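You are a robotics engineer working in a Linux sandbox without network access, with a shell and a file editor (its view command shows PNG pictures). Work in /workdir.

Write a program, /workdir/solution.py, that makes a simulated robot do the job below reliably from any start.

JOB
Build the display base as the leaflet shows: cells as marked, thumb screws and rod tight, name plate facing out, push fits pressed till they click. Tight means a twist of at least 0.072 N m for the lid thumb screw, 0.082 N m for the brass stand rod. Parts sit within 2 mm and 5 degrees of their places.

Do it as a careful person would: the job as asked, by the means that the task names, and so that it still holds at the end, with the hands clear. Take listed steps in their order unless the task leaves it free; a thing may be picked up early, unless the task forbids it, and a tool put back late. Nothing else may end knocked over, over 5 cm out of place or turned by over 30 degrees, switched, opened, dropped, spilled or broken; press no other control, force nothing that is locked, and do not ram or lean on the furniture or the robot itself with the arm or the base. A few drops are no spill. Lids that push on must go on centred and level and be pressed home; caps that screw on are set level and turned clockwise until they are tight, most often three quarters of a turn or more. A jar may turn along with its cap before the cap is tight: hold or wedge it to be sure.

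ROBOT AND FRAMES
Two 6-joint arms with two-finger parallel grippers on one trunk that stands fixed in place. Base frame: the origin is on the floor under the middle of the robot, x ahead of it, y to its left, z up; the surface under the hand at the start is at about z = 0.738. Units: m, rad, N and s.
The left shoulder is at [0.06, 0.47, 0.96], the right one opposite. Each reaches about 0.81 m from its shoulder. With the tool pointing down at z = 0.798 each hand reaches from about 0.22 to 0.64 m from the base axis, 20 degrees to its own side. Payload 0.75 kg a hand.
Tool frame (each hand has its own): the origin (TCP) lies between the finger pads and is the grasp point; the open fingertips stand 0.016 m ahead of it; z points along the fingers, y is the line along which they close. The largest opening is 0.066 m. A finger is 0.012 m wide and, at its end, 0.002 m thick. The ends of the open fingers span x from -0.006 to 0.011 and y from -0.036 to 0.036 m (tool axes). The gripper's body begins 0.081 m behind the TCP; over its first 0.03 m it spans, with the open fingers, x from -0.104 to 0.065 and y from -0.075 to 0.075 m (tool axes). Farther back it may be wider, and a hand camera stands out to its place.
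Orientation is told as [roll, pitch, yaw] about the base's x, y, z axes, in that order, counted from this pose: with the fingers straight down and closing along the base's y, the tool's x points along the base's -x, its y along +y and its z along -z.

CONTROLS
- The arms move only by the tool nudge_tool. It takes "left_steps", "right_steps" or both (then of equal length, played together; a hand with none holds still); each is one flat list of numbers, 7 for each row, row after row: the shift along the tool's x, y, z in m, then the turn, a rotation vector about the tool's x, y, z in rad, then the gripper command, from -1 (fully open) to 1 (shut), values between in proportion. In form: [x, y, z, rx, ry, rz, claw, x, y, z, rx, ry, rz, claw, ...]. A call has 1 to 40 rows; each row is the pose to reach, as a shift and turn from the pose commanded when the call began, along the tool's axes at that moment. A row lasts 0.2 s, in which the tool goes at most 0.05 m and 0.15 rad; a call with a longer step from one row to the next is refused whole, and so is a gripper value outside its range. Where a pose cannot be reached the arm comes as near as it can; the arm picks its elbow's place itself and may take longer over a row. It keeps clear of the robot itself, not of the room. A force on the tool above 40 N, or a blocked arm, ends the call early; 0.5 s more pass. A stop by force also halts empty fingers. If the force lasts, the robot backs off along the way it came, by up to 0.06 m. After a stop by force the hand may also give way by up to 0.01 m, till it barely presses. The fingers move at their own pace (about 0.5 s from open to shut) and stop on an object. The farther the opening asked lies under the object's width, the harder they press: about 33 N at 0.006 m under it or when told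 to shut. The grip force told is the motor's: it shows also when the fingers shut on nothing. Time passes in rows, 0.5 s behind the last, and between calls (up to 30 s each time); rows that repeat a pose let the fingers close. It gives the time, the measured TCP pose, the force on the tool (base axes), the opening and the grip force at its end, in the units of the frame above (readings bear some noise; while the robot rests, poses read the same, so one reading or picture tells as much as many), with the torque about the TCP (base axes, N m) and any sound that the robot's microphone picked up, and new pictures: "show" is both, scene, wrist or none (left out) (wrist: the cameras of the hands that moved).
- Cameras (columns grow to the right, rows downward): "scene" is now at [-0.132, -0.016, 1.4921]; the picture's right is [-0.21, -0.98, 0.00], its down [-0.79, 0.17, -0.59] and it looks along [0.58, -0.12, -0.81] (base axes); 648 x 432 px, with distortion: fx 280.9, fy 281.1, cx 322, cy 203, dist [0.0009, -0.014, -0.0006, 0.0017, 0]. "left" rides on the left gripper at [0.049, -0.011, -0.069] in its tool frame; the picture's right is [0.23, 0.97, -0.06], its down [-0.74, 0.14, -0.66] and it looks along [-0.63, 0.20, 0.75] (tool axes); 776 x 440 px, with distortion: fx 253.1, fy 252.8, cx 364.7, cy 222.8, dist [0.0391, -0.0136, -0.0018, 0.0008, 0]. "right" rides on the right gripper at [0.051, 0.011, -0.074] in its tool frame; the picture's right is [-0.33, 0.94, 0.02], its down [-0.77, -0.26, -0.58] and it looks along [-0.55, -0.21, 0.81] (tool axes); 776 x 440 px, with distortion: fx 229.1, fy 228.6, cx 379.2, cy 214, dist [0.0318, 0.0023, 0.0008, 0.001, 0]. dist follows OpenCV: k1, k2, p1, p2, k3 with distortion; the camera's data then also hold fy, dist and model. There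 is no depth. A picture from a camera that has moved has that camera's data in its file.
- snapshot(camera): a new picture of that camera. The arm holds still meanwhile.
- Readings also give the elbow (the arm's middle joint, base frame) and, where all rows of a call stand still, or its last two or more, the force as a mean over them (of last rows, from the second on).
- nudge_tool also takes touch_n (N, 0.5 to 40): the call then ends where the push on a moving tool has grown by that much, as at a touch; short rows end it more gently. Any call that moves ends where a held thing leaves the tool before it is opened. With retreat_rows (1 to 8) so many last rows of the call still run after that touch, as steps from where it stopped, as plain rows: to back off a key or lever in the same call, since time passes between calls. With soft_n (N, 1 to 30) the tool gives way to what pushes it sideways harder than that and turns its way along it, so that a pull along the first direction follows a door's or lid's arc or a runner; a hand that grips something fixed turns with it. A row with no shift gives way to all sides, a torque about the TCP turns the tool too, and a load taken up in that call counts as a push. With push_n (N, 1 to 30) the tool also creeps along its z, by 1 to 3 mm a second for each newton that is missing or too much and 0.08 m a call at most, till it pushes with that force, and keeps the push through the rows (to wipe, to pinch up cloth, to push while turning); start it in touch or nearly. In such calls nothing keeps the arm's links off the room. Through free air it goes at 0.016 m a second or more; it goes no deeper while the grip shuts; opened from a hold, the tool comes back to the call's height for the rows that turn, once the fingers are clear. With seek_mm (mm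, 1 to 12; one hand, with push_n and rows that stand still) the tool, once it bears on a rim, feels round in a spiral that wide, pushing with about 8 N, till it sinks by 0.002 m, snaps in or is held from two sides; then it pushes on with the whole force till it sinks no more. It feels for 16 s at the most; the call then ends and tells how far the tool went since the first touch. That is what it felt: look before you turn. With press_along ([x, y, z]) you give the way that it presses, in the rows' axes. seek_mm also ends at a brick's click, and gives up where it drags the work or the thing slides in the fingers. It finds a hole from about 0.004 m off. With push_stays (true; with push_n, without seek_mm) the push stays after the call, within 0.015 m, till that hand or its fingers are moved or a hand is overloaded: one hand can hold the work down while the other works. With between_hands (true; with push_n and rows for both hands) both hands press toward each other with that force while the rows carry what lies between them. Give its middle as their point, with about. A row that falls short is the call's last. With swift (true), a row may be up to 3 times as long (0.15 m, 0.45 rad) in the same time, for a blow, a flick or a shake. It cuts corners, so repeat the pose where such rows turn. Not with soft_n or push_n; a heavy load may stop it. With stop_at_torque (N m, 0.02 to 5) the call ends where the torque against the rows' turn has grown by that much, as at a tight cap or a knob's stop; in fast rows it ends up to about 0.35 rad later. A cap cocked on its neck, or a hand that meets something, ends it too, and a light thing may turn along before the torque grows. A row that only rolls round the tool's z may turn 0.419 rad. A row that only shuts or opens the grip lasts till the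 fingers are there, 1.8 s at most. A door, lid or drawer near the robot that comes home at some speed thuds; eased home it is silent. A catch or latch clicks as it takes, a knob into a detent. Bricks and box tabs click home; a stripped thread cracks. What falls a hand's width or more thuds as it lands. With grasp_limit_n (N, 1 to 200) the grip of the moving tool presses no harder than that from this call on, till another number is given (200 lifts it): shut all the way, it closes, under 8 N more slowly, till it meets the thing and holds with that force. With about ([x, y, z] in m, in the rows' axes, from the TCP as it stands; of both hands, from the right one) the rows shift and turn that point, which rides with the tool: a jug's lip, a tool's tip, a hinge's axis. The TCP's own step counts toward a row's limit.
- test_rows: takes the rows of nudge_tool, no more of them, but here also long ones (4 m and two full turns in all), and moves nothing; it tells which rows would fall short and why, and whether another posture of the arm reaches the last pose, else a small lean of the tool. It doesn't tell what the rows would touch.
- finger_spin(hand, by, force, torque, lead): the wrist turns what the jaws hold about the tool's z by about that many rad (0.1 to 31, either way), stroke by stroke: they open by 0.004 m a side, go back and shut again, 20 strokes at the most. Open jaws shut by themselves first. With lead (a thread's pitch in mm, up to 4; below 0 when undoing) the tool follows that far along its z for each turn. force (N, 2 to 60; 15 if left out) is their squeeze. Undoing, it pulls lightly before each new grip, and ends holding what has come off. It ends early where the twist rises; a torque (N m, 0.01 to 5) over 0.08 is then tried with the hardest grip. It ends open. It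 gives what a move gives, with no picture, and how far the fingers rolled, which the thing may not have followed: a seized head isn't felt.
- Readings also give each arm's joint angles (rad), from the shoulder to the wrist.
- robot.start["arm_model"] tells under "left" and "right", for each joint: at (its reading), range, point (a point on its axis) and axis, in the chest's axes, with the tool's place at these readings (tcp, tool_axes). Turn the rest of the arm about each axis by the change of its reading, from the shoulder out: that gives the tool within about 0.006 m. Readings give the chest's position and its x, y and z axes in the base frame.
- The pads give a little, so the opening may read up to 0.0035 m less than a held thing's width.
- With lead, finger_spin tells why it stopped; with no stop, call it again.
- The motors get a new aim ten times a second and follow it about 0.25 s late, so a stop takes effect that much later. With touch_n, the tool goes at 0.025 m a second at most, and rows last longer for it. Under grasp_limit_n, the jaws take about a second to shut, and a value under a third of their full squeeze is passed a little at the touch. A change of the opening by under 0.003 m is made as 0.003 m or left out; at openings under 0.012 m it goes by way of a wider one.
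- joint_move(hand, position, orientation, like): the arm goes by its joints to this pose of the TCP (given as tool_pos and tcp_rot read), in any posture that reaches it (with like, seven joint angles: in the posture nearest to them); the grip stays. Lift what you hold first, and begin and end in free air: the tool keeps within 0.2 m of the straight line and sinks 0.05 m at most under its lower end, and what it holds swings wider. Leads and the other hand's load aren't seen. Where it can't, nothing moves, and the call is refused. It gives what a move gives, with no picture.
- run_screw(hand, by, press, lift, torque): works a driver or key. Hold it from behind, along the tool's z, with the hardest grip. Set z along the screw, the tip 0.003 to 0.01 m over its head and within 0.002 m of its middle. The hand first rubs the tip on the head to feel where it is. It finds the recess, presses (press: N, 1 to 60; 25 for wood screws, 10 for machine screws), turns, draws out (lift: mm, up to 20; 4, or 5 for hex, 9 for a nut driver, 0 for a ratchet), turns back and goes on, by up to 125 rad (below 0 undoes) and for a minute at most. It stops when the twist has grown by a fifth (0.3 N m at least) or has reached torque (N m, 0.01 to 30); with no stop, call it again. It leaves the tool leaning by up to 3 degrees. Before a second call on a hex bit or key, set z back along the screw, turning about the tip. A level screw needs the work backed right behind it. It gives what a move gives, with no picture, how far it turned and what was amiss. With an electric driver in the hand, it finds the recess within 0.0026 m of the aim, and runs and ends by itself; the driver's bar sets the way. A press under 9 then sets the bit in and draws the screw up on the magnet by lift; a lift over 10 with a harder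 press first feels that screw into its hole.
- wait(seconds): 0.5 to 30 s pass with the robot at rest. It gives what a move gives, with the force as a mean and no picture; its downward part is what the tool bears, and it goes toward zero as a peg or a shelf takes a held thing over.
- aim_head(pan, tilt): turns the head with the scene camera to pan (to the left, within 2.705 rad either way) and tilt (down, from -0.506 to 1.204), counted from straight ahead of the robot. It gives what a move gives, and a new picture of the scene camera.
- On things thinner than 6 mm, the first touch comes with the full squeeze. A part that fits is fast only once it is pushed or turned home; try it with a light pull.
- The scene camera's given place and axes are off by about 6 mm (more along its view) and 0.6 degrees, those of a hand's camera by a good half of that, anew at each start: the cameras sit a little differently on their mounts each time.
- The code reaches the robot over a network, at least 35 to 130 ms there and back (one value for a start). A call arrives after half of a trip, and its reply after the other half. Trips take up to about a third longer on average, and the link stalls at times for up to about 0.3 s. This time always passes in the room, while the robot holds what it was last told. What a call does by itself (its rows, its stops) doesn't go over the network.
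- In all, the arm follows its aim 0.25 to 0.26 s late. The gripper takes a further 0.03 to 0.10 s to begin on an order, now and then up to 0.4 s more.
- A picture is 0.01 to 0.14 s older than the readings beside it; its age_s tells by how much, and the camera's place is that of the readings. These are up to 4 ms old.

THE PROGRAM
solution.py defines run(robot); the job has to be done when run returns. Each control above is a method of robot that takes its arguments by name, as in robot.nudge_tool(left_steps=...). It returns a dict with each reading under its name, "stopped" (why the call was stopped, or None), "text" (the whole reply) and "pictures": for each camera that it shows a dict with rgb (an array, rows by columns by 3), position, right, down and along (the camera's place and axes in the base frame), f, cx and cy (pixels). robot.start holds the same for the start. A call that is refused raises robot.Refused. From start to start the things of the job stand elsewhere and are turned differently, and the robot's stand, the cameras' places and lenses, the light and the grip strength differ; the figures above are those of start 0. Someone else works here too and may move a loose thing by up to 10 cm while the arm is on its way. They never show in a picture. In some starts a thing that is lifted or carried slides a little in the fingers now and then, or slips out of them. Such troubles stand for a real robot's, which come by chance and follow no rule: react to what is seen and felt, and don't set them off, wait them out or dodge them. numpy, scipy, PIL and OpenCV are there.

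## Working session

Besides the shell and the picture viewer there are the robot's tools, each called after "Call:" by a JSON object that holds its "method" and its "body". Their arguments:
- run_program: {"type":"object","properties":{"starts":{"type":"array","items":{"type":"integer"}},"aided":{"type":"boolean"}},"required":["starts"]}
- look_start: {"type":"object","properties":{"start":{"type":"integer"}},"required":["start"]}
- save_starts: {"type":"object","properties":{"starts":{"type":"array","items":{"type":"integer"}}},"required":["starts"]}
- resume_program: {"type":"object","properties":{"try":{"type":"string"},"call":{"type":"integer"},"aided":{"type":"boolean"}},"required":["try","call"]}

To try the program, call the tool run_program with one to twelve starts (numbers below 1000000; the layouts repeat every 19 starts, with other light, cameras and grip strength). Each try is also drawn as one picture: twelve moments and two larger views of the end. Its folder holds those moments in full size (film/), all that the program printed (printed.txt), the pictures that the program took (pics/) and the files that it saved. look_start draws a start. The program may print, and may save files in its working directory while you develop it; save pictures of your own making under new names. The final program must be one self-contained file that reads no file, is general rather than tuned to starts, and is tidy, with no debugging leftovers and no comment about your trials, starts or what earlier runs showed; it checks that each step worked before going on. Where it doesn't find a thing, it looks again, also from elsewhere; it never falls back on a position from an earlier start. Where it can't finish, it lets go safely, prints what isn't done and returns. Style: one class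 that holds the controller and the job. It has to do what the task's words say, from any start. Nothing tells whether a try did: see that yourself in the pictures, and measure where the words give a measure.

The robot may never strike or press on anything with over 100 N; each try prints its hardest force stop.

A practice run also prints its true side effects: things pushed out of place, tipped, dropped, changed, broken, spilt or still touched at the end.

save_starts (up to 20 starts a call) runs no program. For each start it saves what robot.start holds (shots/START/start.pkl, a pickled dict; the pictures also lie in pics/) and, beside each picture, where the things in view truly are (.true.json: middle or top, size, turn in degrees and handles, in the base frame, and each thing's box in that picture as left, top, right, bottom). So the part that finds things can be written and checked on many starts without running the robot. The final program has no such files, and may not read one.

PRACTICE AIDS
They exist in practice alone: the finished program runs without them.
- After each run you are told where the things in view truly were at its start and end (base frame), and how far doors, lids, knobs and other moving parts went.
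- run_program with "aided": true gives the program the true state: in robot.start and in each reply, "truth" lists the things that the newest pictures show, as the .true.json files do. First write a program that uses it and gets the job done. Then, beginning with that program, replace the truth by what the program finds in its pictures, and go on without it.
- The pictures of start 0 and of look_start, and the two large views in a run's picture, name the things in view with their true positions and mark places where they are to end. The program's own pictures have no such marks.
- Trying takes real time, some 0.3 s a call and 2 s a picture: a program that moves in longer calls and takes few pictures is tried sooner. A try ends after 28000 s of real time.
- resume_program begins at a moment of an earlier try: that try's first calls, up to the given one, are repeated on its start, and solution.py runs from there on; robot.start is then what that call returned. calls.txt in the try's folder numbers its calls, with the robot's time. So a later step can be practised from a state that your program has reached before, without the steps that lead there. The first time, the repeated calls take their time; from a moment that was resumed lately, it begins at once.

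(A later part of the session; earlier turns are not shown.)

```bash
cd /workdir; cat src/c_models.py src/m_motion.py
```

```text
# ---------------------------------------------------------------- the kit, in mm before its scale
# The kit's frame: origin under the box's middle, x to the right, y away from the robot, z up.

BAYS = (-28, 0, 28)
TABLE_LEVEL = -9
RACK_HOLES = ((150, -106.3), (150, -58.1))
ROD_STAND = (-345.1, 48.8)


def finger_shapes(side):
    """One finger in the tool's axes, with the inner edge of its tip at y = 0."""
    cuts = [(15.2, -0.9, 8.5, 0, 2), (-40.8, -22.3, 21.2, 5.6, 22), (-54, -27, 30, 7, 27), (-86, -21, 25, 10, 27)]
    shapes = []
    for front, back in zip(cuts, cuts[1:]):
        shape = block("finger", (0, 1), (0, 1), (0, 1), sharp=not shapes)
        shape.corners = np.array([(cut[1 + i], side * cut[3 + j], cut[0])
                                  for i in (0, 1) for j in (0, 1) for cut in (back, front)], float)
        shapes.append(shape)
    return shapes


FINGERS = {side: solid(finger_shapes(side), 1) for side in (-1, 1)}
HAND_BODY = solid([block("finger", (-24, 24), (-75, 75), (-100, -73)), block("finger", (38, 70), (-40, 40), (-100, -64)),
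                   block("finger", (-104, 45), (-30, 30), (-140, -92)), block("finger", (-35, 35), (-35, 35), (-230, -100))], 1)
TIP = np.array([3.8, 0, 16.2]) * MM


def fingers_at(T, width):
    return [(model, T @ pose(p=(0, side * width / 2, 0))) for side, model in FINGERS.items()]


def hand_at(T, width):
    """All of a hand that can touch; the pads stand a millimetre beyond the fingers that are seen."""
    return fingers_at(T @ pose(p=MM * UP), width) + [(HAND_BODY, T)]


def slotted(stuff, x, y, length, width, zs):
    """A block with a slot for the name plate."""
    return [block("black", span(x, 63), span(y, 3.8), paint(zs[1])),
            *(block(stuff, span(x, length), (y + k * 1.9, y + k * width / 2), zs) for k in (-1, 1)),
            *(block(stuff, (x + k * 31.5, x + k * length / 2), span(y, 3.8), zs) for k in (-1, 1))]


def box_shapes():
    shapes = [block("pine", (-95, 95), (-60, 60), (0, 8), sharp=False),
              block("brass", (-7, 7), (-7, 7), (8, 29)), drum("black", 0, 0, 3, paint(29)),
              block("holder", (-71, -13), (-42, 42), (8, 12))]
    for k in (-1, 1):
        shapes += [block("pine", (-95, 95), (55 * k, 60 * k), (0, 34)),
                   block("pine", (90 * k, 95 * k), (-55, 55), (0, 34)),
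                   block("pine", (74 * k, 90 * k), (-8, 8), (8, 29)), drum("black", 82 * k, 0, 2.45, paint(29)),
                   block("pine", (80 * k, 90 * k), (45, 55), (8, 29)),
                   block("pine", (80 * k, 90 * k), (-55, -45), (8, 29)),
                   drum("white", 41 - 19 * k, 32 * k, 3, (8, 14)),
                   drum("grey", 41 + 19 * k, 32 * k, 4.5, (8, 14)),
                   drum("grey", 41 + 19 * k, 32 * k, 2, (14, 20), sharp=False)]
    for y in BAYS:
        shapes += [block("unknown", (-16.2, -13.2), span(y, 12), (12, 20.7)),
                   block("unknown", (-70.8, -67.8), span(y, 12), (12, 20.7)),
                   block("holder", (-45, -39), span(y - 8.7, 2.4), (12, 17), sharp=False),
                   block("holder", (-45, -39), span(y + 8.7, 2.4), (12, 17), sharp=False)]
    return shapes


def mat_shapes():
    shapes = [block("mat", (-400, 400), (-170, 130), (TABLE_LEVEL, 0)),
              block("table", (-600, 600), (-220, 400), (-60, TABLE_LEVEL), sharp=False),
              block("beech", (138, 162), (-120.3, -44.1), (0, 14)),
              *slotted("beech", 245, -120, 72, 12, (0, 8.3)),
              block("beech", span(ROD_STAND[0], 30), span(ROD_STAND[1], 30), (0, 26.7))]
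    shapes += [drum("black", x, y, 2.65, paint(14)) for x, y in RACK_HOLES]
    shapes += [block("beech", (-210, -181.3), span(y + k * 7.2, 3.8), (0, 2.4)) for y in (-23.3, -69.2, -115) for k in (-1, 1)]
    shapes += [block("beech", (-320.4, -280.6), span(y, 6), (0, 8)) for y in (-102, -48.3)]
    return shapes


PART_SHAPES = {
    "cell": [drum("blue", 0, 0, 6.93, (-24.5, 9.8)), drum("copper", 0, 0, 6.93, (9.8, 23.6)),
             drum("steel", 0, 0, 2.5, (23.8, 25), sharp=False)],
    "board": [block("green", (-26, 26), (-38, 38), (0, 2)),
              drum("unknown", -19, -32, 2.3, paint(2)), drum("unknown", 19, 32, 2.1, paint(2)),
              block("steel", (-3.9, 13.9), (-24.9, -7.1), (2, 12)), drum("steel", 5, -16, 2.6, (12, 32)),
              block("black", (-15, 9), (12, 24), (2, 3.3)), block("brass", (-10, 4), (17, 19), (3.3, 8.9)),
              block("black", (14, 22), (-2, 8), (2, 3.4)), drum("black", -17, -10, 2.9, (2, 8.6))],
    "flasher": [block("red", (-13, 13), (-7, 7), (0, 9.9)), block("black", (-6, 6), (-3, 3), (9.9, 10.6))],
    "lid": [block("walnut", (-89.6, 89.6), (-54.6, 54.6), (0, 5)),
            drum("brass", 0, 0, 12.9, (5, 17.9)), drum("black", 0, 0, 3.1, paint(17.9)),
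            drum("black", -52, 32, 3.6, (5, 13)), drum("black", 52, 32, 3.6, (5, 13)),
            drum("unknown", -82, 0, 2.5, paint(5)), drum("unknown", 82, 0, 2.5, paint(5)),
            drum("unknown", 46, -16, 4, paint(5)),
            *slotted("walnut", -37, -40, 70, 10, (5, 13))],
    "screw": [drum("brass", 0, 0, 2.4, (0, 12)), drum("brass", 0, 0, 5, (12, 16)), drum("brass", 0, 0, 8.1, (16, 24))],
    "lamp": [drum("chrome", 0, 0, 9, (0, 17), sharp=False), drum("steel", 0, 0, 9, paint(17)),
             drum("white", 0, 0, 6.6, (17, 18), sharp=False), drum("white", 0, 0, 4.5, (18, 20), sharp=False)],
    "cap": [drum("black", 0, 0, 10, (0, 14)), drum("grey", 0, 0, 7.1, (14, 15.2))],
    "plate": [block("brass", (-31, 31), (-1.5, 1.5), (0, 24))],
    "rod": [drum("brass", 0, 0, 2.5, (0, 24.6)), drum("brass", 0, 0, 5.9, (24.6, 124.5)),
            drum("brass", 0, 0, 3.6, (124.5, 133.6))],
    "mount": [drum("grey", 0, 0, 10.3, (0, 16)), drum("grey", 0, 0, 16, (16, 19)), drum("brass", 0, 0, 2.9, (19, 26.5))],
}
COUNTS = {**dict.fromkeys(PART_SHAPES, 1), "cell": 3, "screw": 2, "lamp": 2}
# By which colours a loose part is first noticed, and at which heights they show.
MAIN_COLOURS = {"lid": (["walnut"], (5, 12)), "board": (["green"], (3, 11)), "mount": (["grey"], (12, 19)),
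                "rod": (["brass"], (6, 50, 80)), "cell": (["blue", "copper"], (7, 14)), "flasher": (["red"], (6, 13)),
                "cap": (["black", "grey"], (5, 13)), "lamp": (["white"], (10, 17, 22)), "screw": (["brass"], (8, 15)),
                "plate": (["brass"], (3, 10, 18))}
# In how many turns about its z axis a part looks and fits the same.
ROUND = 24
SYMMETRY = {**dict.fromkeys(PART_SHAPES, ROUND), "board": 1, "flasher": 2, "lid": 1, "plate": 1}
# Where a part is gripped: the point, the closing directions about z (degrees), its width, how far the tips pass it.
GRIPS = {
    "cell": [((0, 0, z), (0,), 14, (4.5, 3)) for z in (-11, 11, 0)],
    "board": [((5, -16, 7), (0, 90, 180, 270), 17.8, (3.5, 2, 0.5))],
    "flasher": [((0, 0, 5), (0,), 14, (3.5, 2, 0.5)), ((0, 0, 5), (90,), 26, (3.5, 2, 0.5))],
    "lid": [((0, 0, 11.5), range(0, 360, 15), 25.8, (5, 3, 1.5))],
    "screw": [((0, 0, 20), (0,), 15.8, (5, 3.5))],
    "lamp": [((0, 0, 10), (0,), 18, (6, 3.5))],
    "cap": [((0, 0, 8), (0,), 20, (5, 3))],
    "plate": [((x, 0, 18), (0, 180), 3, (6.5, 4)) for x in (0, -14, 14)],
    "rod": [((0, 0, z), (0,), 11.8, (9, 3.5)) for z in (80, 110)],
    "mount": [((0, 0, 17.5), (0,), 32, (6, 3.5))],
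}
# Further grips, only good for getting a part out of a cramped place.
SPARE_GRIPS = {
    "cell": [((0, 0, z), (0,), 14, (3, 1.5)) for z in (-5, 5, -17, 17, -22, 21)],
    "board": [((5, -16, 22), range(0, 360, 30), 5.2, (6, 2))],
    "flasher": [((x, 0, 6), (0,), 14, (3, 1, -0.5)) for x in (0, -6, 6, -11, 11)],
    "screw": [((0, 0, z), (0,), width, (3, 1.5)) for z, width in ((17, 15.8), (23, 15.8), (4, 4.6))],
    "lamp": [((0, 0, 13), (0,), 18, (3, 1))],
    "cap": [((0, 0, 11), (0,), 20, (3, 1))],
    "plate": [((x, 0, 18), (0, 180), 3, (4, 0)) for x in (-26, 26)],
    "rod": [((0, 0, z), (0,), 11.8, (4, 2)) for z in (45, 70)],
    "mount": [((0, 0, 23), (0,), 5.8, (3, 1.5)), ((0, 0, 7), (0,), 20.6, (4, 2))],
}
# Where the fingertips press a part home, in the same form.
PRESSES = {
    "cell": [((-6.9, 0, 0), (0,), 4, (0,))],
    "board": [((5, -16, 32), range(0, 360, 30), 0, (0,))],
    "flasher": [((0, 0, 10.6), range(0, 180, 30), 0, (0,))],
    "lamp": [((0, 0, 18), (0,), 10, (0,))],
    "cap": [((0, 0, 15.2), (0,), 4, (0,))],
    "plate": [((0, 0, 24), (60, 90, 120, 240, 270, 300), 20, (0,))],
    "mount": [((0, 0, 19), (0,), 12, (0,))],
}
# At which heights a threaded part can be turned, its width there and the most turns that it may take.
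THREADS = {"screw": ((20.5,), 15.8, 9), "rod": ((108, 85, 62), 11.8, 12)}
# How a part goes in: how far above its place it first touches, below which height it has found its way,
# how far it leans to feel for that (degrees) and how hard it is pressed while it is still held (N).
FITS = {kind: Record(rim=rim * MM, inside=inside * MM, lean=lean * DEG, force=force) for kind, rim, inside, lean, force in (
    ("cell", 8.7, 6.5, 0, 8), ("board", 6, 3.5, 0, 31), ("flasher", 5.5, 2, 0, 31), ("lid", 16.5, 2, 0, 8),
    ("screw", 12.3, 9, 12, 0), ("lamp", 7.7, 5.3, 0, 14), ("cap", 10, 7, 0, 14), ("plate", 7.7, 5.3, 0, 31),
    ("rod", 24, 14, 6, 0), ("mount", 8.8, 6.3, 0, 14))}
# The leaflet's steps: the part, what it goes on and its place there.
STEPS = [Record(kind=kind, support=support, place=place) for kind, support, place in (
    *(("cell", "box", pose(ry(math.pi / 2), (-42, y, 19))) for y in BAYS),
    ("board", "box", pose(p=(41, 0, 14))),
    ("flasher", "board", pose(p=(-3, 18, 3.3))),
    ("lid", "box", pose(p=(0, 0, 29))),
    *(("screw", "lid", pose(p=(x, 0, -7.5))) for x in (82, -82)),
    *(("lamp", "lid", pose(p=(x, 32, 5))) for x in (-52, 52)),
    ("cap", "board", pose(p=(5, -16, 22))),
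    ("plate", "lid", pose(p=(-37, -40, 5))),
    ("rod", "lid", pose(p=(0, 0, -6.7))),
    ("mount", "rod", pose(p=(0, 0, 124.5))))]
# The turns that lay a part on the faces on which it can rest, the usual one first;
# threaded parts are put down on the second.
UPRIGHT, ON_SIDE, ON_HEAD = np.eye(3), ry(math.pi / 2), ry(math.pi)
FACES = {"cell": [ON_SIDE], "board": [UPRIGHT], "lid": [UPRIGHT], "rod": [UPRIGHT, ON_SIDE],
         "flasher": [UPRIGHT, rx(math.pi / 2), ON_HEAD], "plate": [UPRIGHT, rx(math.pi / 2)],
         "screw": [ON_SIDE, ry(70 * DEG), ON_HEAD], "lamp": [UPRIGHT, ON_SIDE], "cap": [UPRIGHT, ON_SIDE, ON_HEAD],
         "mount": [UPRIGHT, ry(70 * DEG), ry(150 * DEG)]}


def rest_poses(kind, model, face, turns):
    """The poses of a part that rests on one face on the level 0, with its middle over the origin."""
    upright = abs(face[2, 2]) > 0.99
    T = pose(face, -face @ model.middle)
    T = shifted(T, -apply(T, model.frame)[:, 2].min() * UP)
    return [pose(rz(2 * math.pi * k / turns)) @ T for k in range(max(turns // SYMMETRY[kind], 1) if upright else turns)]


# ---------------------------------------------------------------- the controller

DROOP = np.array([0, 2.6, 2.3, 12, 5, 0]) / 1000
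FRICTION = np.array([2.7, 3.4, 7, 2.5, 2.6, 3.6]) / 1000
LOAD_FRICTION = np.array([0, 1.45, 0, 2.7, 3.6, 0]) / 1000
OPENING = 0.066
STIFFNESS = np.array([130.0, 265, 227, 78, 44, 10])
PATIENCE = 8
TRUNK_EDGE = (0.18, 0.86)
PARK = {"left": (0.24, 0.55, 1.03), "right": (0.24, -0.62, 1.03)}
# What is learnt of an arm: its base (shift, turn), joint zeros, sag, camera mount (shift, turn) and the kit's scale.
ERROR_SIZES = np.r_[[12 * MM] * 3, 0.1 * DEG, 0.1 * DEG, 0.8 * DEG, np.array([1.5, 0.7, 0.7, 3, 2, 3]) * DEG,
                    0, 0.0005, 0.0015, 0.005, 0.005, 0, [5 * MM] * 3, [0.5 * DEG] * 3, 0.015]


class Setback(Exception):
    """A step did not work out."""


class Builder:
    """The controller and the job. All poses are in the frame of the kit unless they are named as read."""

    def __init__(self, robot):
        self.robot = robot
        self.arms = {hand: Record(hand=hand, claw=-1.0, load=None, errors=np.zeros(len(ERROR_SIZES)),
                                  sizes=ERROR_SIZES.copy(), sightings=[], doubt=np.diag(ERROR_SIZES),
                                  fix=np.eye(4), trim=np.zeros((3, 6)), parked=False, astray=False) for hand in HANDS}
        self.steps, self.parts, self.furniture, self.in_work = copy.deepcopy(STEPS), [], [], None
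        self.random = np.random.default_rng(0)
        self.take(robot.start)

    # ------------------------------------------------------------ readings

    def take(self, reply):
        for arm in self.arms.values():
            arm.read = read_pose(reply, arm.hand)
            arm.q = joints_for(arm.hand, arm.read)
            arm.width = reply[arm.hand + "_width"]
            arm.wrench = np.r_[reply[arm.hand + "_wrist_force"], reply[arm.hand + "_moment"]]
        return self.listen(reply)

    def listen(self, reply):
        """Notes which push fit has clicked home or come off again: that of the part in work, or else the one next to it."""
        work, heard = self.in_work, " ".join(re.findall(r"^heard.*", reply.get("text", ""), re.MULTILINE))
        for sound in re.findall("snap|click|pop", heard):
            parts = [part for part in self.parts
                     if part.kind in PRESSES and (part.step or part is work) and part.fast == (sound == "pop")]
            gaps = [-1 if part is work else gap_between([(work.model, work.pose)], [(part.model, part.pose)], 1) for part in parts]
            if parts:
                parts[np.argmin(gaps)].fast = sound != "pop"
        return reply

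    def base(self, errors):
        """The robot's base frame, as seen from the kit."""
        return stepped(np.eye(4), errors[:6]) @ inv(self.kit)

    def tool(self, arm, q=None, errors=None):
        """Where the tool truly is when the joints read q."""
        q, errors = arm.q if q is None else q, arm.errors if errors is None else errors
        return arm.fix @ self.base(errors) @ forward(arm.hand, q + errors[6:12] + errors[12:18] * weight_torques(q))

    def joints(self, arm, T):
        """The readings at which the tool truly is at T, or None where it can't get."""
        T = inv(arm.fix @ self.base(arm.errors)) @ T
        q = joints_for(arm.hand, T) - arm.errors[6:12]
        q = q - arm.errors[12:18] * weight_torques(q)
        q[5] = wrap(q[5])
        if T[0, 3] < 0.42 and (apply(forward(arm.hand, q), HAND_BODY.frame[::7])[:, ::2] < TRUNK_EDGE).all(1).any():
            return None
        return q if (q > JOINT_LOW).all() and (q < JOINT_HIGH).all() else None

    def mount(self, arm, errors=None):
        """The hand camera's pose in the tool's frame."""
        return stepped(arm.mount, (arm.errors if errors is None else errors)[18:24])

    # ------------------------------------------------------------ moving

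    def jump(self, arm, T):
        """Moves in free air to a pose as read; afterwards the commanded pose is known."""
        orientation = Rotation.from_matrix(T[:3, :3] @ POINTING_DOWN).as_euler("xyz")
        self.take(self.robot.joint_move(hand=arm.hand, position=T[:3, 3].tolist(), orientation=orientation.tolist()))
        arm.aim, arm.astray = joints_for(arm.hand, T), False

    def send(self, arm, aims, swift=False):
        """Commands joint angles one after the other, in as many rows and calls as it takes."""
        rows = [arm.aim]
        for aim in aims:
            step = step_between(forward(arm.hand, rows[-1]), forward(arm.hand, aim))
            count = int(max(norm(step[:3]) / 0.045, norm(step[3:]) / (0.42 if swift else 0.14))) + 1
            rows += list(np.linspace(rows[-1], aim, count + 1)[1:])
        for first in range(1, len(rows), 40):
            back = inv(forward(arm.hand, arm.aim))
            steps = [np.r_[step_between(np.eye(4), back @ forward(arm.hand, row)), arm.claw] for row in rows[first:first + 40]]
            reply = self.take(self.robot.nudge_tool(**{arm.hand + "_steps": np.ravel(steps).tolist()}, swift=swift))
            arm.aim = rows[first:first + 40][-1]
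            if reply["stopped"]:
                self.halted(arm, reply["stopped"])

    def halted(self, arm, reason):
        """After a move that was cut short the commanded pose is known only roughly."""
        arm.aim, arm.astray = self.resting_aim(arm.q), True
        raise Setback(f"the {arm.hand} arm was stopped: {reason}")

    def resting_aim(self, q, way=0):
        """The command that holds the joints at q, on the verge of moving in the given directions."""
        torques = weight_torques(q)
        return q - DROOP * torques + way * (FRICTION + LOAD_FRICTION * abs(torques))

    def follow(self, arm, path, free=True, swift=False):
        """Leads the joints along a path, the commands running ahead by the friction last felt in free air."""
        start, aims, joints = arm.q, [], np.arange(6)
        arm.trim *= np.exp(-abs(path[-1] - start) / 0.05)
        for before, q in zip([start, *path], path):
            moving = (abs(path[-1] - start) > 0.0003) | (abs(q - before) > 0.0003)
            way = np.sign(q - before).astype(int) * moving
            aims.append(self.resting_aim(q, way) + arm.trim[way, joints])
        self.send(arm, aims + aims[-1:], swift)
        if free:
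            miss = step_between(arm.read, forward(arm.hand, path[-1]))
            if norm(miss[:3]) > 0.012 or norm(miss[3:]) > 0.1:
                self.halted(arm, "it fell short")
            arm.trim[way, joints] += 0.7 * abs(way) * np.clip(path[-1] - arm.q, -0.008, 0.008)

    def bear(self, arm, path, forces, point=TIP, swift=False):
        """Leads the joints along a path while a point of the tool bears on the work with the given forces (N)."""
        if any(q is None for q in path):
            raise Setback(f"the {arm.hand} arm can't reach that far")
        aims = []
        for before, q, force in zip([path[0], *path], path, np.array(forces) @ self.base(arm.errors)[:3, :3]):
            T, jacobian = arm_frames(arm.hand, q + arm.errors[6:12])
            torques = np.r_[force, np.cross(T[:3, :3] @ point, force)] @ jacobian
            moving = (abs(path[-1] - path[0]) > 0.001) | (abs(q - before) > 0.002)
            aims.append(self.resting_aim(q, np.sign(q - before) * moving) + torques / STIFFNESS)
        self.send(arm, aims + aims[-1:], swift)

    def press(self, arm, forces):
        """Leans straight down on what the hand touches, with one force after the other (N)."""
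        self.bear(arm, [arm.q] * len(forces), -np.outer(forces, UP))

    def eased(self, arm, corners, speed=0.04):
        """Rows along a line of joint angles, starting and ending gently; speed is in m a row."""
        corners = np.array(corners)
        lengths = [max(norm(step[:3]), 0.3 * norm(step[3:]), 1e-6)
                   for step in (arm_frames(arm.hand, (a + b) / 2)[1] @ (b - a) for a, b in zip(corners, corners[1:]))]
        marks = np.r_[0, np.cumsum(lengths)]
        left, rows = 0.0, []
        while left < marks[-1]:
            rows.append([np.interp(marks[-1] - left, marks, joint) for joint in corners.T])
            left += min(speed, 0.0015 + 0.7 * left, 0.004 + 0.5 * (marks[-1] - left))
        return list(np.array(rows[::-1]))

    def line(self, arm, A, B):
        """Joint angles along the straight way from one pose of the tool to another, or None."""
        step = step_between(A, B)
        count = int(max(norm(step[:3]) / 0.01, norm(step[3:]) / 0.1)) + 1
        path = [self.joints(arm, stepped(A, step * k / count)) for k in range(1, count + 1)]
        if any(q is None for q in path) or abs(np.diff(path, axis=0)).max(initial=0) > 1:
            return None
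        return path

    def slide(self, arm, T, speed=0.02, **options):
        """Moves the tool straight to a pose nearby."""
        path = self.line(arm, self.tool(arm), T)
        if path is None or abs(path[0] - arm.q).max() > 1:
            raise Setback(f"the {arm.hand} arm can't reach that far")
        self.follow(arm, self.eased(arm, [arm.q, *path], speed), **options)

    def settle(self, arm, T, point, tolerance, tries):
        """Brings a point of the tool over its place at T; small misses are left to the wrist, which sticks least."""
        lever = pose(p=point)
        for _ in range(tries):
            now = self.tool(arm) @ lever
            miss = step_between(now, T @ lever)
            if norm(miss[:3]) > 2.5 * MM or norm(miss[3:]) > 1.2 * DEG:
                self.slide(arm, T)
            elif norm(miss[:2]) > tolerance:
                slopes = np.array([step_between(now, self.tool(arm, arm.q + 0.001 * joint) @ lever) for joint in np.eye(6)[3:]])
                weights = np.array([1, 1, 0.1, 0.02, 0.02, 0.04])
                change = 0.001 * np.linalg.lstsq((slopes * weights).T, miss * weights, rcond=None)[0]
                self.follow(arm, [arm.q + np.r_[0, 0, 0, change]])
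            else:
                return

    # ------------------------------------------------------------ keeping clear

    def scenery(self, *without):
        """All that stands on the table, as (model, pose) pairs."""
        held = [arm.load for arm in self.arms.values()]
        return [(thing.model, thing.pose) for thing in (self.mat, self.box, *self.parts)
                if not any(thing is other for other in (*without, *held))]

    def clearance(self, arm, T, limit):
        """How near the hand and its load come to anything, with the tool at T."""
        movers = hand_at(T, arm.width)
        if arm.load:
            movers.append((arm.load.model, T @ arm.load.in_hand))
        return gap_between(movers, self.scenery() + self.furniture, limit)

    def raised(self, arm, T, height):
        """Joint angles along a way from T up to a height, drawn in toward the shoulder where the arm is too short."""
        rise = max(height - T[2, 3], 0)
        inward = unit((apply(self.base(arm.errors), SHOULDER[arm.hand]) - T[:3, 3]) * (1, 1, 0))
        for pull in (0, 0.2, 0.5, -0.4):
            path = self.line(arm, T, shifted(T, rise * (UP + pull * inward))) if rise else []
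            if path is not None:
                return path
        return None

    def travel(self, arm, T):
        """Takes the tool to a pose in free air, over whatever stands between."""
        if arm.astray and self.clearance(arm, self.tool(arm), 0.02) > 0.015:
            self.jump(arm, forward(arm.hand, self.resting_aim(arm.q)))
        if norm(self.tool(arm)[:3, 3] - T[:3, 3]) > 0.1:
            arm.fix = np.eye(4)
        goal, here = self.joints(arm, T), self.tool(arm)
        if goal is None:
            raise Setback(f"the {arm.hand} arm can't reach that far")
        enough = min(self.clearance(arm, end, 0.025) for end in (here, T)) - 2 * MM
        routes = []
        for height in (0, 0.09, 0.13, 0.17, 0.22, 0.27, 0.33):
            up, down = self.raised(arm, here, height), self.raised(arm, T, height)
            if up is None or down is None:
                continue
            up, down = [arm.q, *up], [*down[::-1], goal]
            across = np.linspace(up[-1], down[0], int(abs((up[-1] - down[0]) * (3, 3, 3, 1.5, 1.5, 0.7)).max() / 0.1) + 3)
            gap = min(self.clearance(arm, self.tool(arm, q), 0.025) for q in [*up[::2], *across, *down[::2]])
            routes.append((gap, [*up, *across[1:-1], *down]))
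            if gap >= enough:
                break
        gap, route = max(routes, key=lambda route: route[0], default=(-1, None))
        if gap < min(enough, 6 * MM):
            raise Setback(f"the {arm.hand} arm finds no free way")
        arm.parked = False
        self.follow(arm, self.eased(arm, route))

    def park(self, arm):
        if not arm.parked:
            self.travel(arm, inv(self.kit) @ pose(POINTING_DOWN, PARK[arm.hand]))
            arm.parked = True

    def call_up(self, arm):
        """Gives the table to one arm."""
        for other in self.arms.values():
            if other is not arm:
                self.park(other)
        return arm
```

```bash
cd /workdir; cat src/n_look.py src/o_plan.py
```

```text
    # ------------------------------------------------------------ looking

    def look(self, arm):
        """A new picture from a hand's camera, placed where the camera truly is."""
        view = make_view(self.listen(self.robot.snapshot(camera=arm.hand))["pictures"][arm.hand])
        self.place_view(arm, view, arm.q, arm.width)
        return view

    def place_view(self, arm, view, q, width):
        view.arm, view.q, view.width, view.tool = arm, q, width, self.tool(arm, q)
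        view.pose, view.cover = view.tool @ self.mount(arm), fingers_at(view.tool, width)

    def sighting_miss(self, arm, sighting, errors):
        """How far a camera pose that was measured lies from the one that the errors give."""
        camera, stretch = self.mount(arm, errors), 1.0
        if sighting.q is not None:
            camera = self.tool(arm, sighting.q, errors) @ camera
            stretch = arm.scale * (1 + errors[24]) / sighting.scale
        pivot = pose(p=stretch * sighting.pivot)
        return step_between(pivot, camera @ inv(pose(sighting.camera, stretch * sighting.camera[:3, 3])) @ pivot)

    def sighting_slopes(self, arm, sighting, steps):
        miss = self.sighting_miss(arm, sighting, arm.errors)
        return miss, np.array([100 * (self.sighting_miss(arm, sighting, arm.errors + step / 100) - miss) for step in steps.T]).T

    def calibrate(self, arm, view):
        """Learns from where a picture shows the fingers and the kit how the arm's readings err."""
        known = [(self.box.model, self.box.pose), (self.mat.model, self.mat.pose)]
        ray = unit(view.tool[:3, 3] - view.pose[:3, 3])
        trials = ((None, moved_view(view, inv(view.tool)), fingers_at(np.eye(4), view.width), [], np.zeros(3)),
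                  (view.q, view, known, self.scenery(self.box, self.mat), view.pose[:3, 3] - ray * view.pose[2, 3] / ray[2]))
        trials[0][1].cover = []
        for q, seen, things, others, pivot in trials:
            sighting = Record(q=q, camera=seen.pose, pivot=pivot, scale=self.scale)
            slopes = self.sighting_slopes(arm, sighting, arm.doubt)[1]
            doubt = np.linalg.cholesky(slopes @ slopes.T + spread(1, 0.3) ** 2)
            for rough in (1, 0.3):
                result = fit([moved_view(seen, sighting.camera @ inv(seen.pose))], things, others, pivot,
                             rough * doubt + (1 - rough) * spread(1.5, 0.5))
                sighting.camera = inv(result.move) @ sighting.camera
            good = result.share > 0.55 and result.count > 60
            if good:
                sighting.weights = np.linalg.inv(np.linalg.cholesky(result.covariance + spread(0.2, 0.06) ** 2))
                arm.sightings.append(sighting)
        for _ in range(2):
            weight, pull = np.eye(len(arm.sizes)), arm.errors / (arm.sizes + 1e-12)
            for sighting in arm.sightings:
                miss, slopes = (sighting.weights @ a for a in self.sighting_slopes(arm, sighting, np.diag(arm.sizes)))
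                trust = 1 / (1 + miss @ miss / 20) if hasattr(sighting, "used") else 1.0
                weight, pull, sighting.used = weight + trust * slopes.T @ slopes, pull + trust * slopes.T @ miss, True
            arm.errors = arm.errors - arm.sizes * np.linalg.solve(weight, pull)
        arm.doubt = arm.sizes[:, None] * np.linalg.cholesky(np.linalg.inv(weight))
        if arm.sizes[24]:
            self.set_scale(arm.scale * (1 + arm.errors[24]))
        return good

    def set_scale(self, scale):
        self.scale = scale
        self.mat = Record(kind="mat", model=solid(mat_shapes(), scale), pose=np.eye(4))
        self.box = Record(kind="box", model=solid(box_shapes(), scale), pose=np.eye(4))

    def vantage(self, arm, point, distance, lowest, earlier=(), way=-UP):
        """A pose of the tool from which its camera sees a point about that way, unlike the earlier postures given."""
        random, mount, options = self.random, self.mount(arm), []
        sight = unit(mount[:3, :3] @ (0, -0.3, 1) * (1, 0.3, 1))
        for _ in range(500):
            R = turn(np.r_[random.normal(size=2) * 0.35, 0]) @ rz(random.uniform(0, 2 * math.pi)) @ POINTING_DOWN
            far = distance * random.uniform(1, 1.25)
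            T = pose(R, point - R @ (mount[:3, 3] + far * sight))
            q = self.joints(arm, T)
            if q is not None and T[2, 3] > lowest and R[2, 2] < -0.7:
                novelty = min([norm((q - other) * (1, 1, 1, 2, 1, 0.7)) for other in earlier] + [1.3])
                cost = -5 * R @ sight @ way + 2 * far / distance - novelty + 0.1 * norm(q - arm.q) + 3 * max(0.7 - q[2], 0)
                options.append((cost, len(options), T))
        for _, _, T in sorted(options):
            if self.clearance(arm, T, 0.03) >= 0.025:
                return T
        return None

    def survey(self):
        """Finds the kit from the head, then looks it over with both hands, which also calibrates them."""
        for arm in self.arms.values():
            arm.mount = inv(arm.read) @ make_view(self.robot.start["pictures"][arm.hand]).pose
            self.jump(arm, pose(POINTING_DOWN, PARK[arm.hand]))
            arm.parked = True
        for pan, tilt in ((-0.1, 0.9), (0.2, 1.0), (-0.4, 0.8)):
            view = make_view(self.take(self.robot.aim_head(pan=pan, tilt=tilt))["pictures"]["scene"])
            self.kit, scale, share = find_kit(view)
            if share > 0.45:
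                break
        else:
            raise Setback("the kit is not to be seen")
        self.set_scale(scale)
        self.furniture = find_leaflet(moved_view(view, inv(self.kit)))
        views = []
        for hand, side in (("right", 1), ("left", -1)):
            arm = self.call_up(self.arms[hand])
            arm.scale = self.scale
            arm.sizes[24] *= not views
            postures, good = [], 0
            for x, y in SURVEY_SPOTS:
                T = self.vantage(arm, np.array([side * x, y, 0]) * MM, 0.26, 0.2 if good else 0.23, postures)
                if T is not None:
                    self.travel(arm, T)
                    postures.append(arm.q)
                    views.append(self.look(arm))
                    good += self.calibrate(arm, views[-1])
            if good < 3:
                raise Setback(f"the {hand} hand's camera does not make out the kit")
            arm.scale, arm.sizes[24], arm.errors[24] = self.scale, 0, 0
        for view in views:
            self.place_view(view.arm, view, view.q, view.width)
        return views

    def search(self, views):
        """Adds the missing parts that the views show to those that are known."""
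        for view in views:
            expect(view, self.scenery() + self.furniture)
        for kind in MAIN_COLOURS:
            wanted = COUNTS[kind] - sum(part.kind == kind for part in self.parts)
            model = solid(PART_SHAPES[kind], self.scale)
            for find in find_parts(views, kind, model, self.scenery() + self.furniture, wanted)[:wanted] if wanted else []:
                if find.score > (0.65 if kind == "plate" else 0.78):
                    self.parts.append(Record(kind=kind, model=model, pose=find.pose, step=None, fast=False, read=kind != "plate"))
                    for view in views:
                        expect_too(view, model, find.pose)

    def look_round(self, arm, points, distance, way=-UP):
        """Pictures of some points, each in another posture."""
        views = []
        for point in points:
            T = self.vantage(self.call_up(arm), point, distance, 0.5 * distance * way[2] ** 2, [view.q for view in views], way)
            if T is not None:
                arm.claw = -1.0
                self.travel(arm, T)
                views.append(self.observe(arm))
        return views

    def read_marks(self, views):
        """Turns each cell's place so that its copper end lies on the orange mark in its bay."""
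        for step in self.steps[:COUNTS["cell"]]:
            ends = apply(self.goal(step), np.array([(6.6, 0, 18), (6.6, 0, -18)]) * self.scale * MM)
            redness = [at_pixels(view.log, project(view, ends)) @ (1, 0, -1) for view in views
                       if in_sight(view, ends, project(view, ends)).all()]
            if sum(np.sign(plus - minus) for plus, minus in redness) < 0:
                step.place = step.place @ pose(rx(math.pi))

    def lettering(self, view, plate):
        """How dark the marks are along the middle of the plate's face that a view shows, from its left to its right."""
        side = np.sign(apply(inv(plate.pose), view.pose[:3, 3])[1])
        x, z = np.meshgrid(np.arange(-28, 28.1, 0.5), np.arange(9, 15.1, 1.5))
        points = apply(plate.pose, np.stack([-side * x, np.full_like(x, 1.5 * side), z], -1) * plate.model.unit)
        red = between_pixels(view.log, project(view, points))[..., 0]
        return (ndimage.grey_closing(red, (1, 15)) - red).mean(0)

    def read_plate(self, plate):
        """Looks at the plate's faces and turns its pose so that the name is on its -y side and upright."""
        middle, readings = apply(plate.pose, plate.model.middle), []
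        for side in (1, -1):
            out = side * plate.pose[:3, 1]
            way = -unit(out + UP)
            for view in self.look_round(self.nearest_arm(middle), [middle], 0.14, way) if out[2] > -0.5 else []:
                T, share = self.refit([view], plate, spread((3, 3, 0.5), (0.5, 0.5, 4)))
                if share < 0.45:
                    raise Setback("the plate is not where it was")
                plate.pose = T
                if unit(view.pose[:3, 3] - middle) @ out > 0.3:
                    readings.append((side, self.lettering(view, plate)))
        if not readings:
            raise Setback("no camera gets to see the plate's face")
        side, marks = max(readings, key=lambda reading: np.median(reading[1]))
        if len(readings) == 1 and np.median(marks) < 0.08:
            side, upright = -side, plate.pose[2, 2] > -0.5
        else:
            blank = ndimage.uniform_filter1d(marks, 6)
            upright = blank[70:94].min() < blank[19:43].min()
        flip = rz(math.pi * (side > 0)) @ ry(math.pi * (not upright))
        plate.pose, plate.read = plate.pose @ pose(flip, plate.model.middle) @ pose(p=-plate.model.middle), True

    def forget(self, part):
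        self.parts = [other for other in self.parts if other is not part]

    def observe(self, arm):
        """A new picture, which also tells where the mat and the box have slid and how high the hand truly is."""
        view = self.look(arm)
        self.track(view, [self.mat], [self.box, *self.parts], spread((2, 2, 0.6), (0.2, 0.2, 0.4)), 100)
        if norm(view.tool[:2, 3] - self.box.pose[:2, 3]) < 0.22 and not (arm.load and arm.load.kind == "lid"):
            built = [self.box, *(part for part in self.parts if part.step)]
            view.shows_box = self.track(view, built, [], spread((4, 4, 1.2), (0.4, 0.4, 2)), 300)
        return view

    def track(self, view, group, riders, doubt, fewest):
        """Follows things that slide on their base; what else the picture shows to be amiss is put down to the arm."""
        arm, pivot = view.arm, view.tool[:3, 3] * (1, 1, 0) + 0.02 * UP
        held = [(arm.load.model, view.tool @ arm.load.in_hand)] if arm.load else []
        result = self.match([view], group, pivot, doubt, held)
        if result.share < 0.6 or result.count < fewest:
            return False
        slid = stepped(pose(p=pivot), step_between(pose(p=pivot), result.move @ pose(p=pivot)) * (1, 1, 0, 0, 0, 1)) @ pose(p=-pivot)
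        for thing in (*group, *riders):
            thing.pose = slid @ thing.pose
        arm.fix = slid @ inv(result.move) @ arm.fix
        self.place_view(arm, view, view.q, view.width)
        return True

    def match(self, views, group, pivot, doubt, others=(), turns=()):
        """The best fit for things that move as one: close to where they were, more widely, and after some turns."""
        others = [*self.scenery(*group), *others]

        def fitted(move, rough, search=True):
            things = [(thing.model, move @ thing.pose) for thing in group]
            result = fit(views, things, others, apply(move, pivot), rough * doubt, 2 if len(turns) else 3, search)
            result.move = result.move @ move
            return result

        trials = [(0, fitted(np.eye(4), 0.3)), (0.03, fitted(np.eye(4), 1))]
        trials += [(0.03, fitted(pose(turn(vector), pivot) @ pose(p=-pivot), 0.7)) for vector in turns]
        if len(turns):
            trials = [(handicap, fitted(result.move, 0.5, False)) for handicap, result in trials]
        return fitted(max(trials, key=lambda trial: trial[1].closeness - trial[0])[1].move, 0.3, False)

    def refit(self, views, thing, doubt, pivot=None, turns=()):
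        """Where pictures show a thing near its known pose, and the share of its edges that they show there."""
        result = self.match(views, [thing], apply(thing.pose, thing.model.middle if pivot is None else pivot), doubt, (), turns)
        return result.move @ thing.pose, result.share

    # ------------------------------------------------------------ choosing grasps

    def grasps(self, grips):
        """All ways to take a part by some of GRIPS, each with the tool's turn in the part's frame."""
        return [Record(R=rz(angle * DEG) @ ry(pitch * DEG) @ POINTING_DOWN, point=np.array(point) * self.scale * MM,
                       width=width * self.scale * MM, depths=np.array(depths) * MM, cost=0.1 * rank)
                for rank, (point, angles, width, depths) in enumerate(grips)
                for angle in angles for pitch in np.arange(-135, 136, 7.5)]

    def grasp_pose(self, grasp, P, depth):
        """The pose of the tool that grips a part lying at P."""
        return P @ pose(grasp.R, grasp.point) @ pose(p=depth * UP - TIP)

    def strain(self, q, T):
        """How awkward a posture is."""
        tilt = math.acos(np.clip(-T[2, 2], -1, 1))
        return (tilt ** 2 + 0.3 * tilt + 3 * max(0.75 - q[2], 0) + 3 * max(0.5 - q[4], 0)
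                + 2 * max(abs(q[5]) - 2.7, 0) + 0.02 * abs(q[5]))

    def station(self, part, P, final=False):
        """How each arm can hold a part at P, as {(hand, grasp): [(cost, part pose)]}, leaving obstacles for later."""
        fold, ways = SYMMETRY[part.kind], {}
        poses = [P @ pose(rz(2 * math.pi * k / fold)) for k in range(fold)]
        grasps = self.grasps(GRIPS[part.kind] + ([] if final else SPARE_GRIPS.get(part.kind, [])))
        for (number, grasp), S in itertools.product(enumerate(grasps), poses):
            _, slant, rise = S[2, :3] @ grasp.R
            if rise < 0.05 and abs(slant) < 0.55:
                T = self.grasp_pose(grasp, S, grasp.depths[0])
                for arm in self.arms.values():
                    q = self.joints(arm, T)
                    if q is not None and q[2] > 0.5 and abs(q[5]) < 2.95:
                        ways.setdefault((arm.hand, number), []).append((self.strain(q, T) + 4 * slant ** 2, S))
        return Record(grasps=grasps, margin=(2.5 if final else 4) * MM, checked={}, obstacles=self.scenery(part) + self.furniture,
                      ways={key: sorted(way, key=lambda option: option[0]) for key, way in ways.items()})

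    def clear_way(self, station, key, grasp, depth):
        """The cheapest way of a station for one arm and grasp in which the hand has room: (cost, part pose) or None."""
        if (key, depth) not in station.checked:
            arm, best = self.arms[key[0]], None
            for cost, S in station.ways[key]:
                if best and cost >= best[0]:
                    break
                T = self.grasp_pose(grasp, S, depth)
                opening = grasp.width + 2 * station.margin
                room = self.room(T, opening, station.obstacles)
                if room < 0.8 * MM:
                    opening = grasp.width + 3.5 * MM
                    room, cost = self.room(T, opening, station.obstacles), cost + 0.6
                cost += 0.2 * max(2 - room / MM, 0)
                if room > 0.3 * MM and (not best or cost < best[0]) and self.line(arm, T, shifted(T, 0.05 * UP)):
                    best = (cost, S, opening)
            station.checked[key, depth] = best
        return station.checked[key, depth]

    def room(self, T, width, obstacles):
        """The gap left round the hand at T and on its way up from there; its body needs more than its fingers."""
        gap = 3 * MM
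        for rise in (0, 0.012, 0.035):
            *fingers, body = hand_at(shifted(T, rise * UP), width)
            gap = min(gap_between([body], obstacles, gap + 4 * MM) - 4 * MM, gap_between(fingers, obstacles, gap))
            if gap < 0:
                break
        return gap

    def link(self, part, start, end):
        """The best single grasp that takes a part from one station to another, or None."""
        grasps, best = start.grasps, None
        keys = sorted((start.ways[key][0][0] + end.ways[key][0][0] + grasps[key[1]].cost, key)
                      for key in start.ways if key in end.ways)
        for least, key in keys:
            grasp = grasps[key[1]]
            for rank, depth in enumerate(grasp.depths):
                if best and least + 0.15 * rank + 0.05 >= best.cost:
                    break
                own = hand_at(self.grasp_pose(grasp, np.eye(4), depth), grasp.width + 8 * MM)
                if gap_between(own, [(part.model, np.eye(4))], MM) < 0.6 * MM:
                    continue
                pick = self.clear_way(start, key, grasp, depth)
                place = pick and self.clear_way(end, key, grasp, depth)
                if place and (not best or pick[0] + place[0] + grasp.cost + 0.15 * rank < best.cost):
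                    best = Record(cost=pick[0] + place[0] + grasp.cost + 0.15 * rank, arm=self.arms[key[0]], grasp=grasp,
                                  depth=depth, start=pick[1], end=place[1], opening=pick[2], release=place[2], final=True)
        return best

    def free_spots(self, part):
        """Places on the mat with room to put a part down, those within easy reach of both arms first."""
        shoulders = np.array([apply(inv(self.kit), SHOULDER[hand])[:2] for hand in HANDS])
        size = norm(part.model.high - part.model.low) / 2
        x, y = np.meshgrid(np.arange(-0.36, 0.37, 0.015), np.arange(-0.135, 0.1, 0.015))
        spots = np.c_[x.ravel(), y.ravel(), np.full(x.size, MM)]
        room = np.minimum(0.4 * self.scale - abs(spots[:, 0]), 0.15 * self.scale - abs(spots[:, 1] + 0.02)) + 0.01
        spots = apply(self.mat.pose, spots)
        for model, T in self.scenery(part):
            points = apply(T, model.frame)
            points = points[points[:, 2] > MM, :2][::2]
            room = np.minimum(room, norm(spots[:, None, :2] - points).min(1, initial=1))
        cost = norm(spots[:, None, :2] - shoulders).max(1) + 4 * np.maximum(size + 0.03 - room, 0)
        chosen = []
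        for spot in spots[np.argsort(cost)][room[np.argsort(cost)] > size + 0.005]:
            if len(chosen) < 5 and all(norm(spot - other) > 0.06 for other in chosen):
                chosen.append(spot * (1, 1, 0))
        return chosen

    def route(self, part, goal):
        """The next carry toward a goal: straight there, or else to a spot from which one more carry will do."""
        start, end = self.station(part, part.pose), self.station(part, goal, final=True)
        best = self.link(part, start, end)
        for spot in self.free_spots(part):
            if best and best.cost < (1.9 if best.final else 5):
                break
            for rest in rest_poses(part.kind, part.model, FACES[part.kind][part.kind in THREADS], 8):
                between = self.station(part, shifted(rest, spot))
                first = self.link(part, start, between)
                second = first and self.link(part, between, end)
                if second and (not best or 0.6 * first.cost + second.cost + 0.7 < best.cost):
                    best = first
                    best.cost, best.final = 0.6 * first.cost + second.cost + 0.7, False
            if best:
                break
        return best
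```

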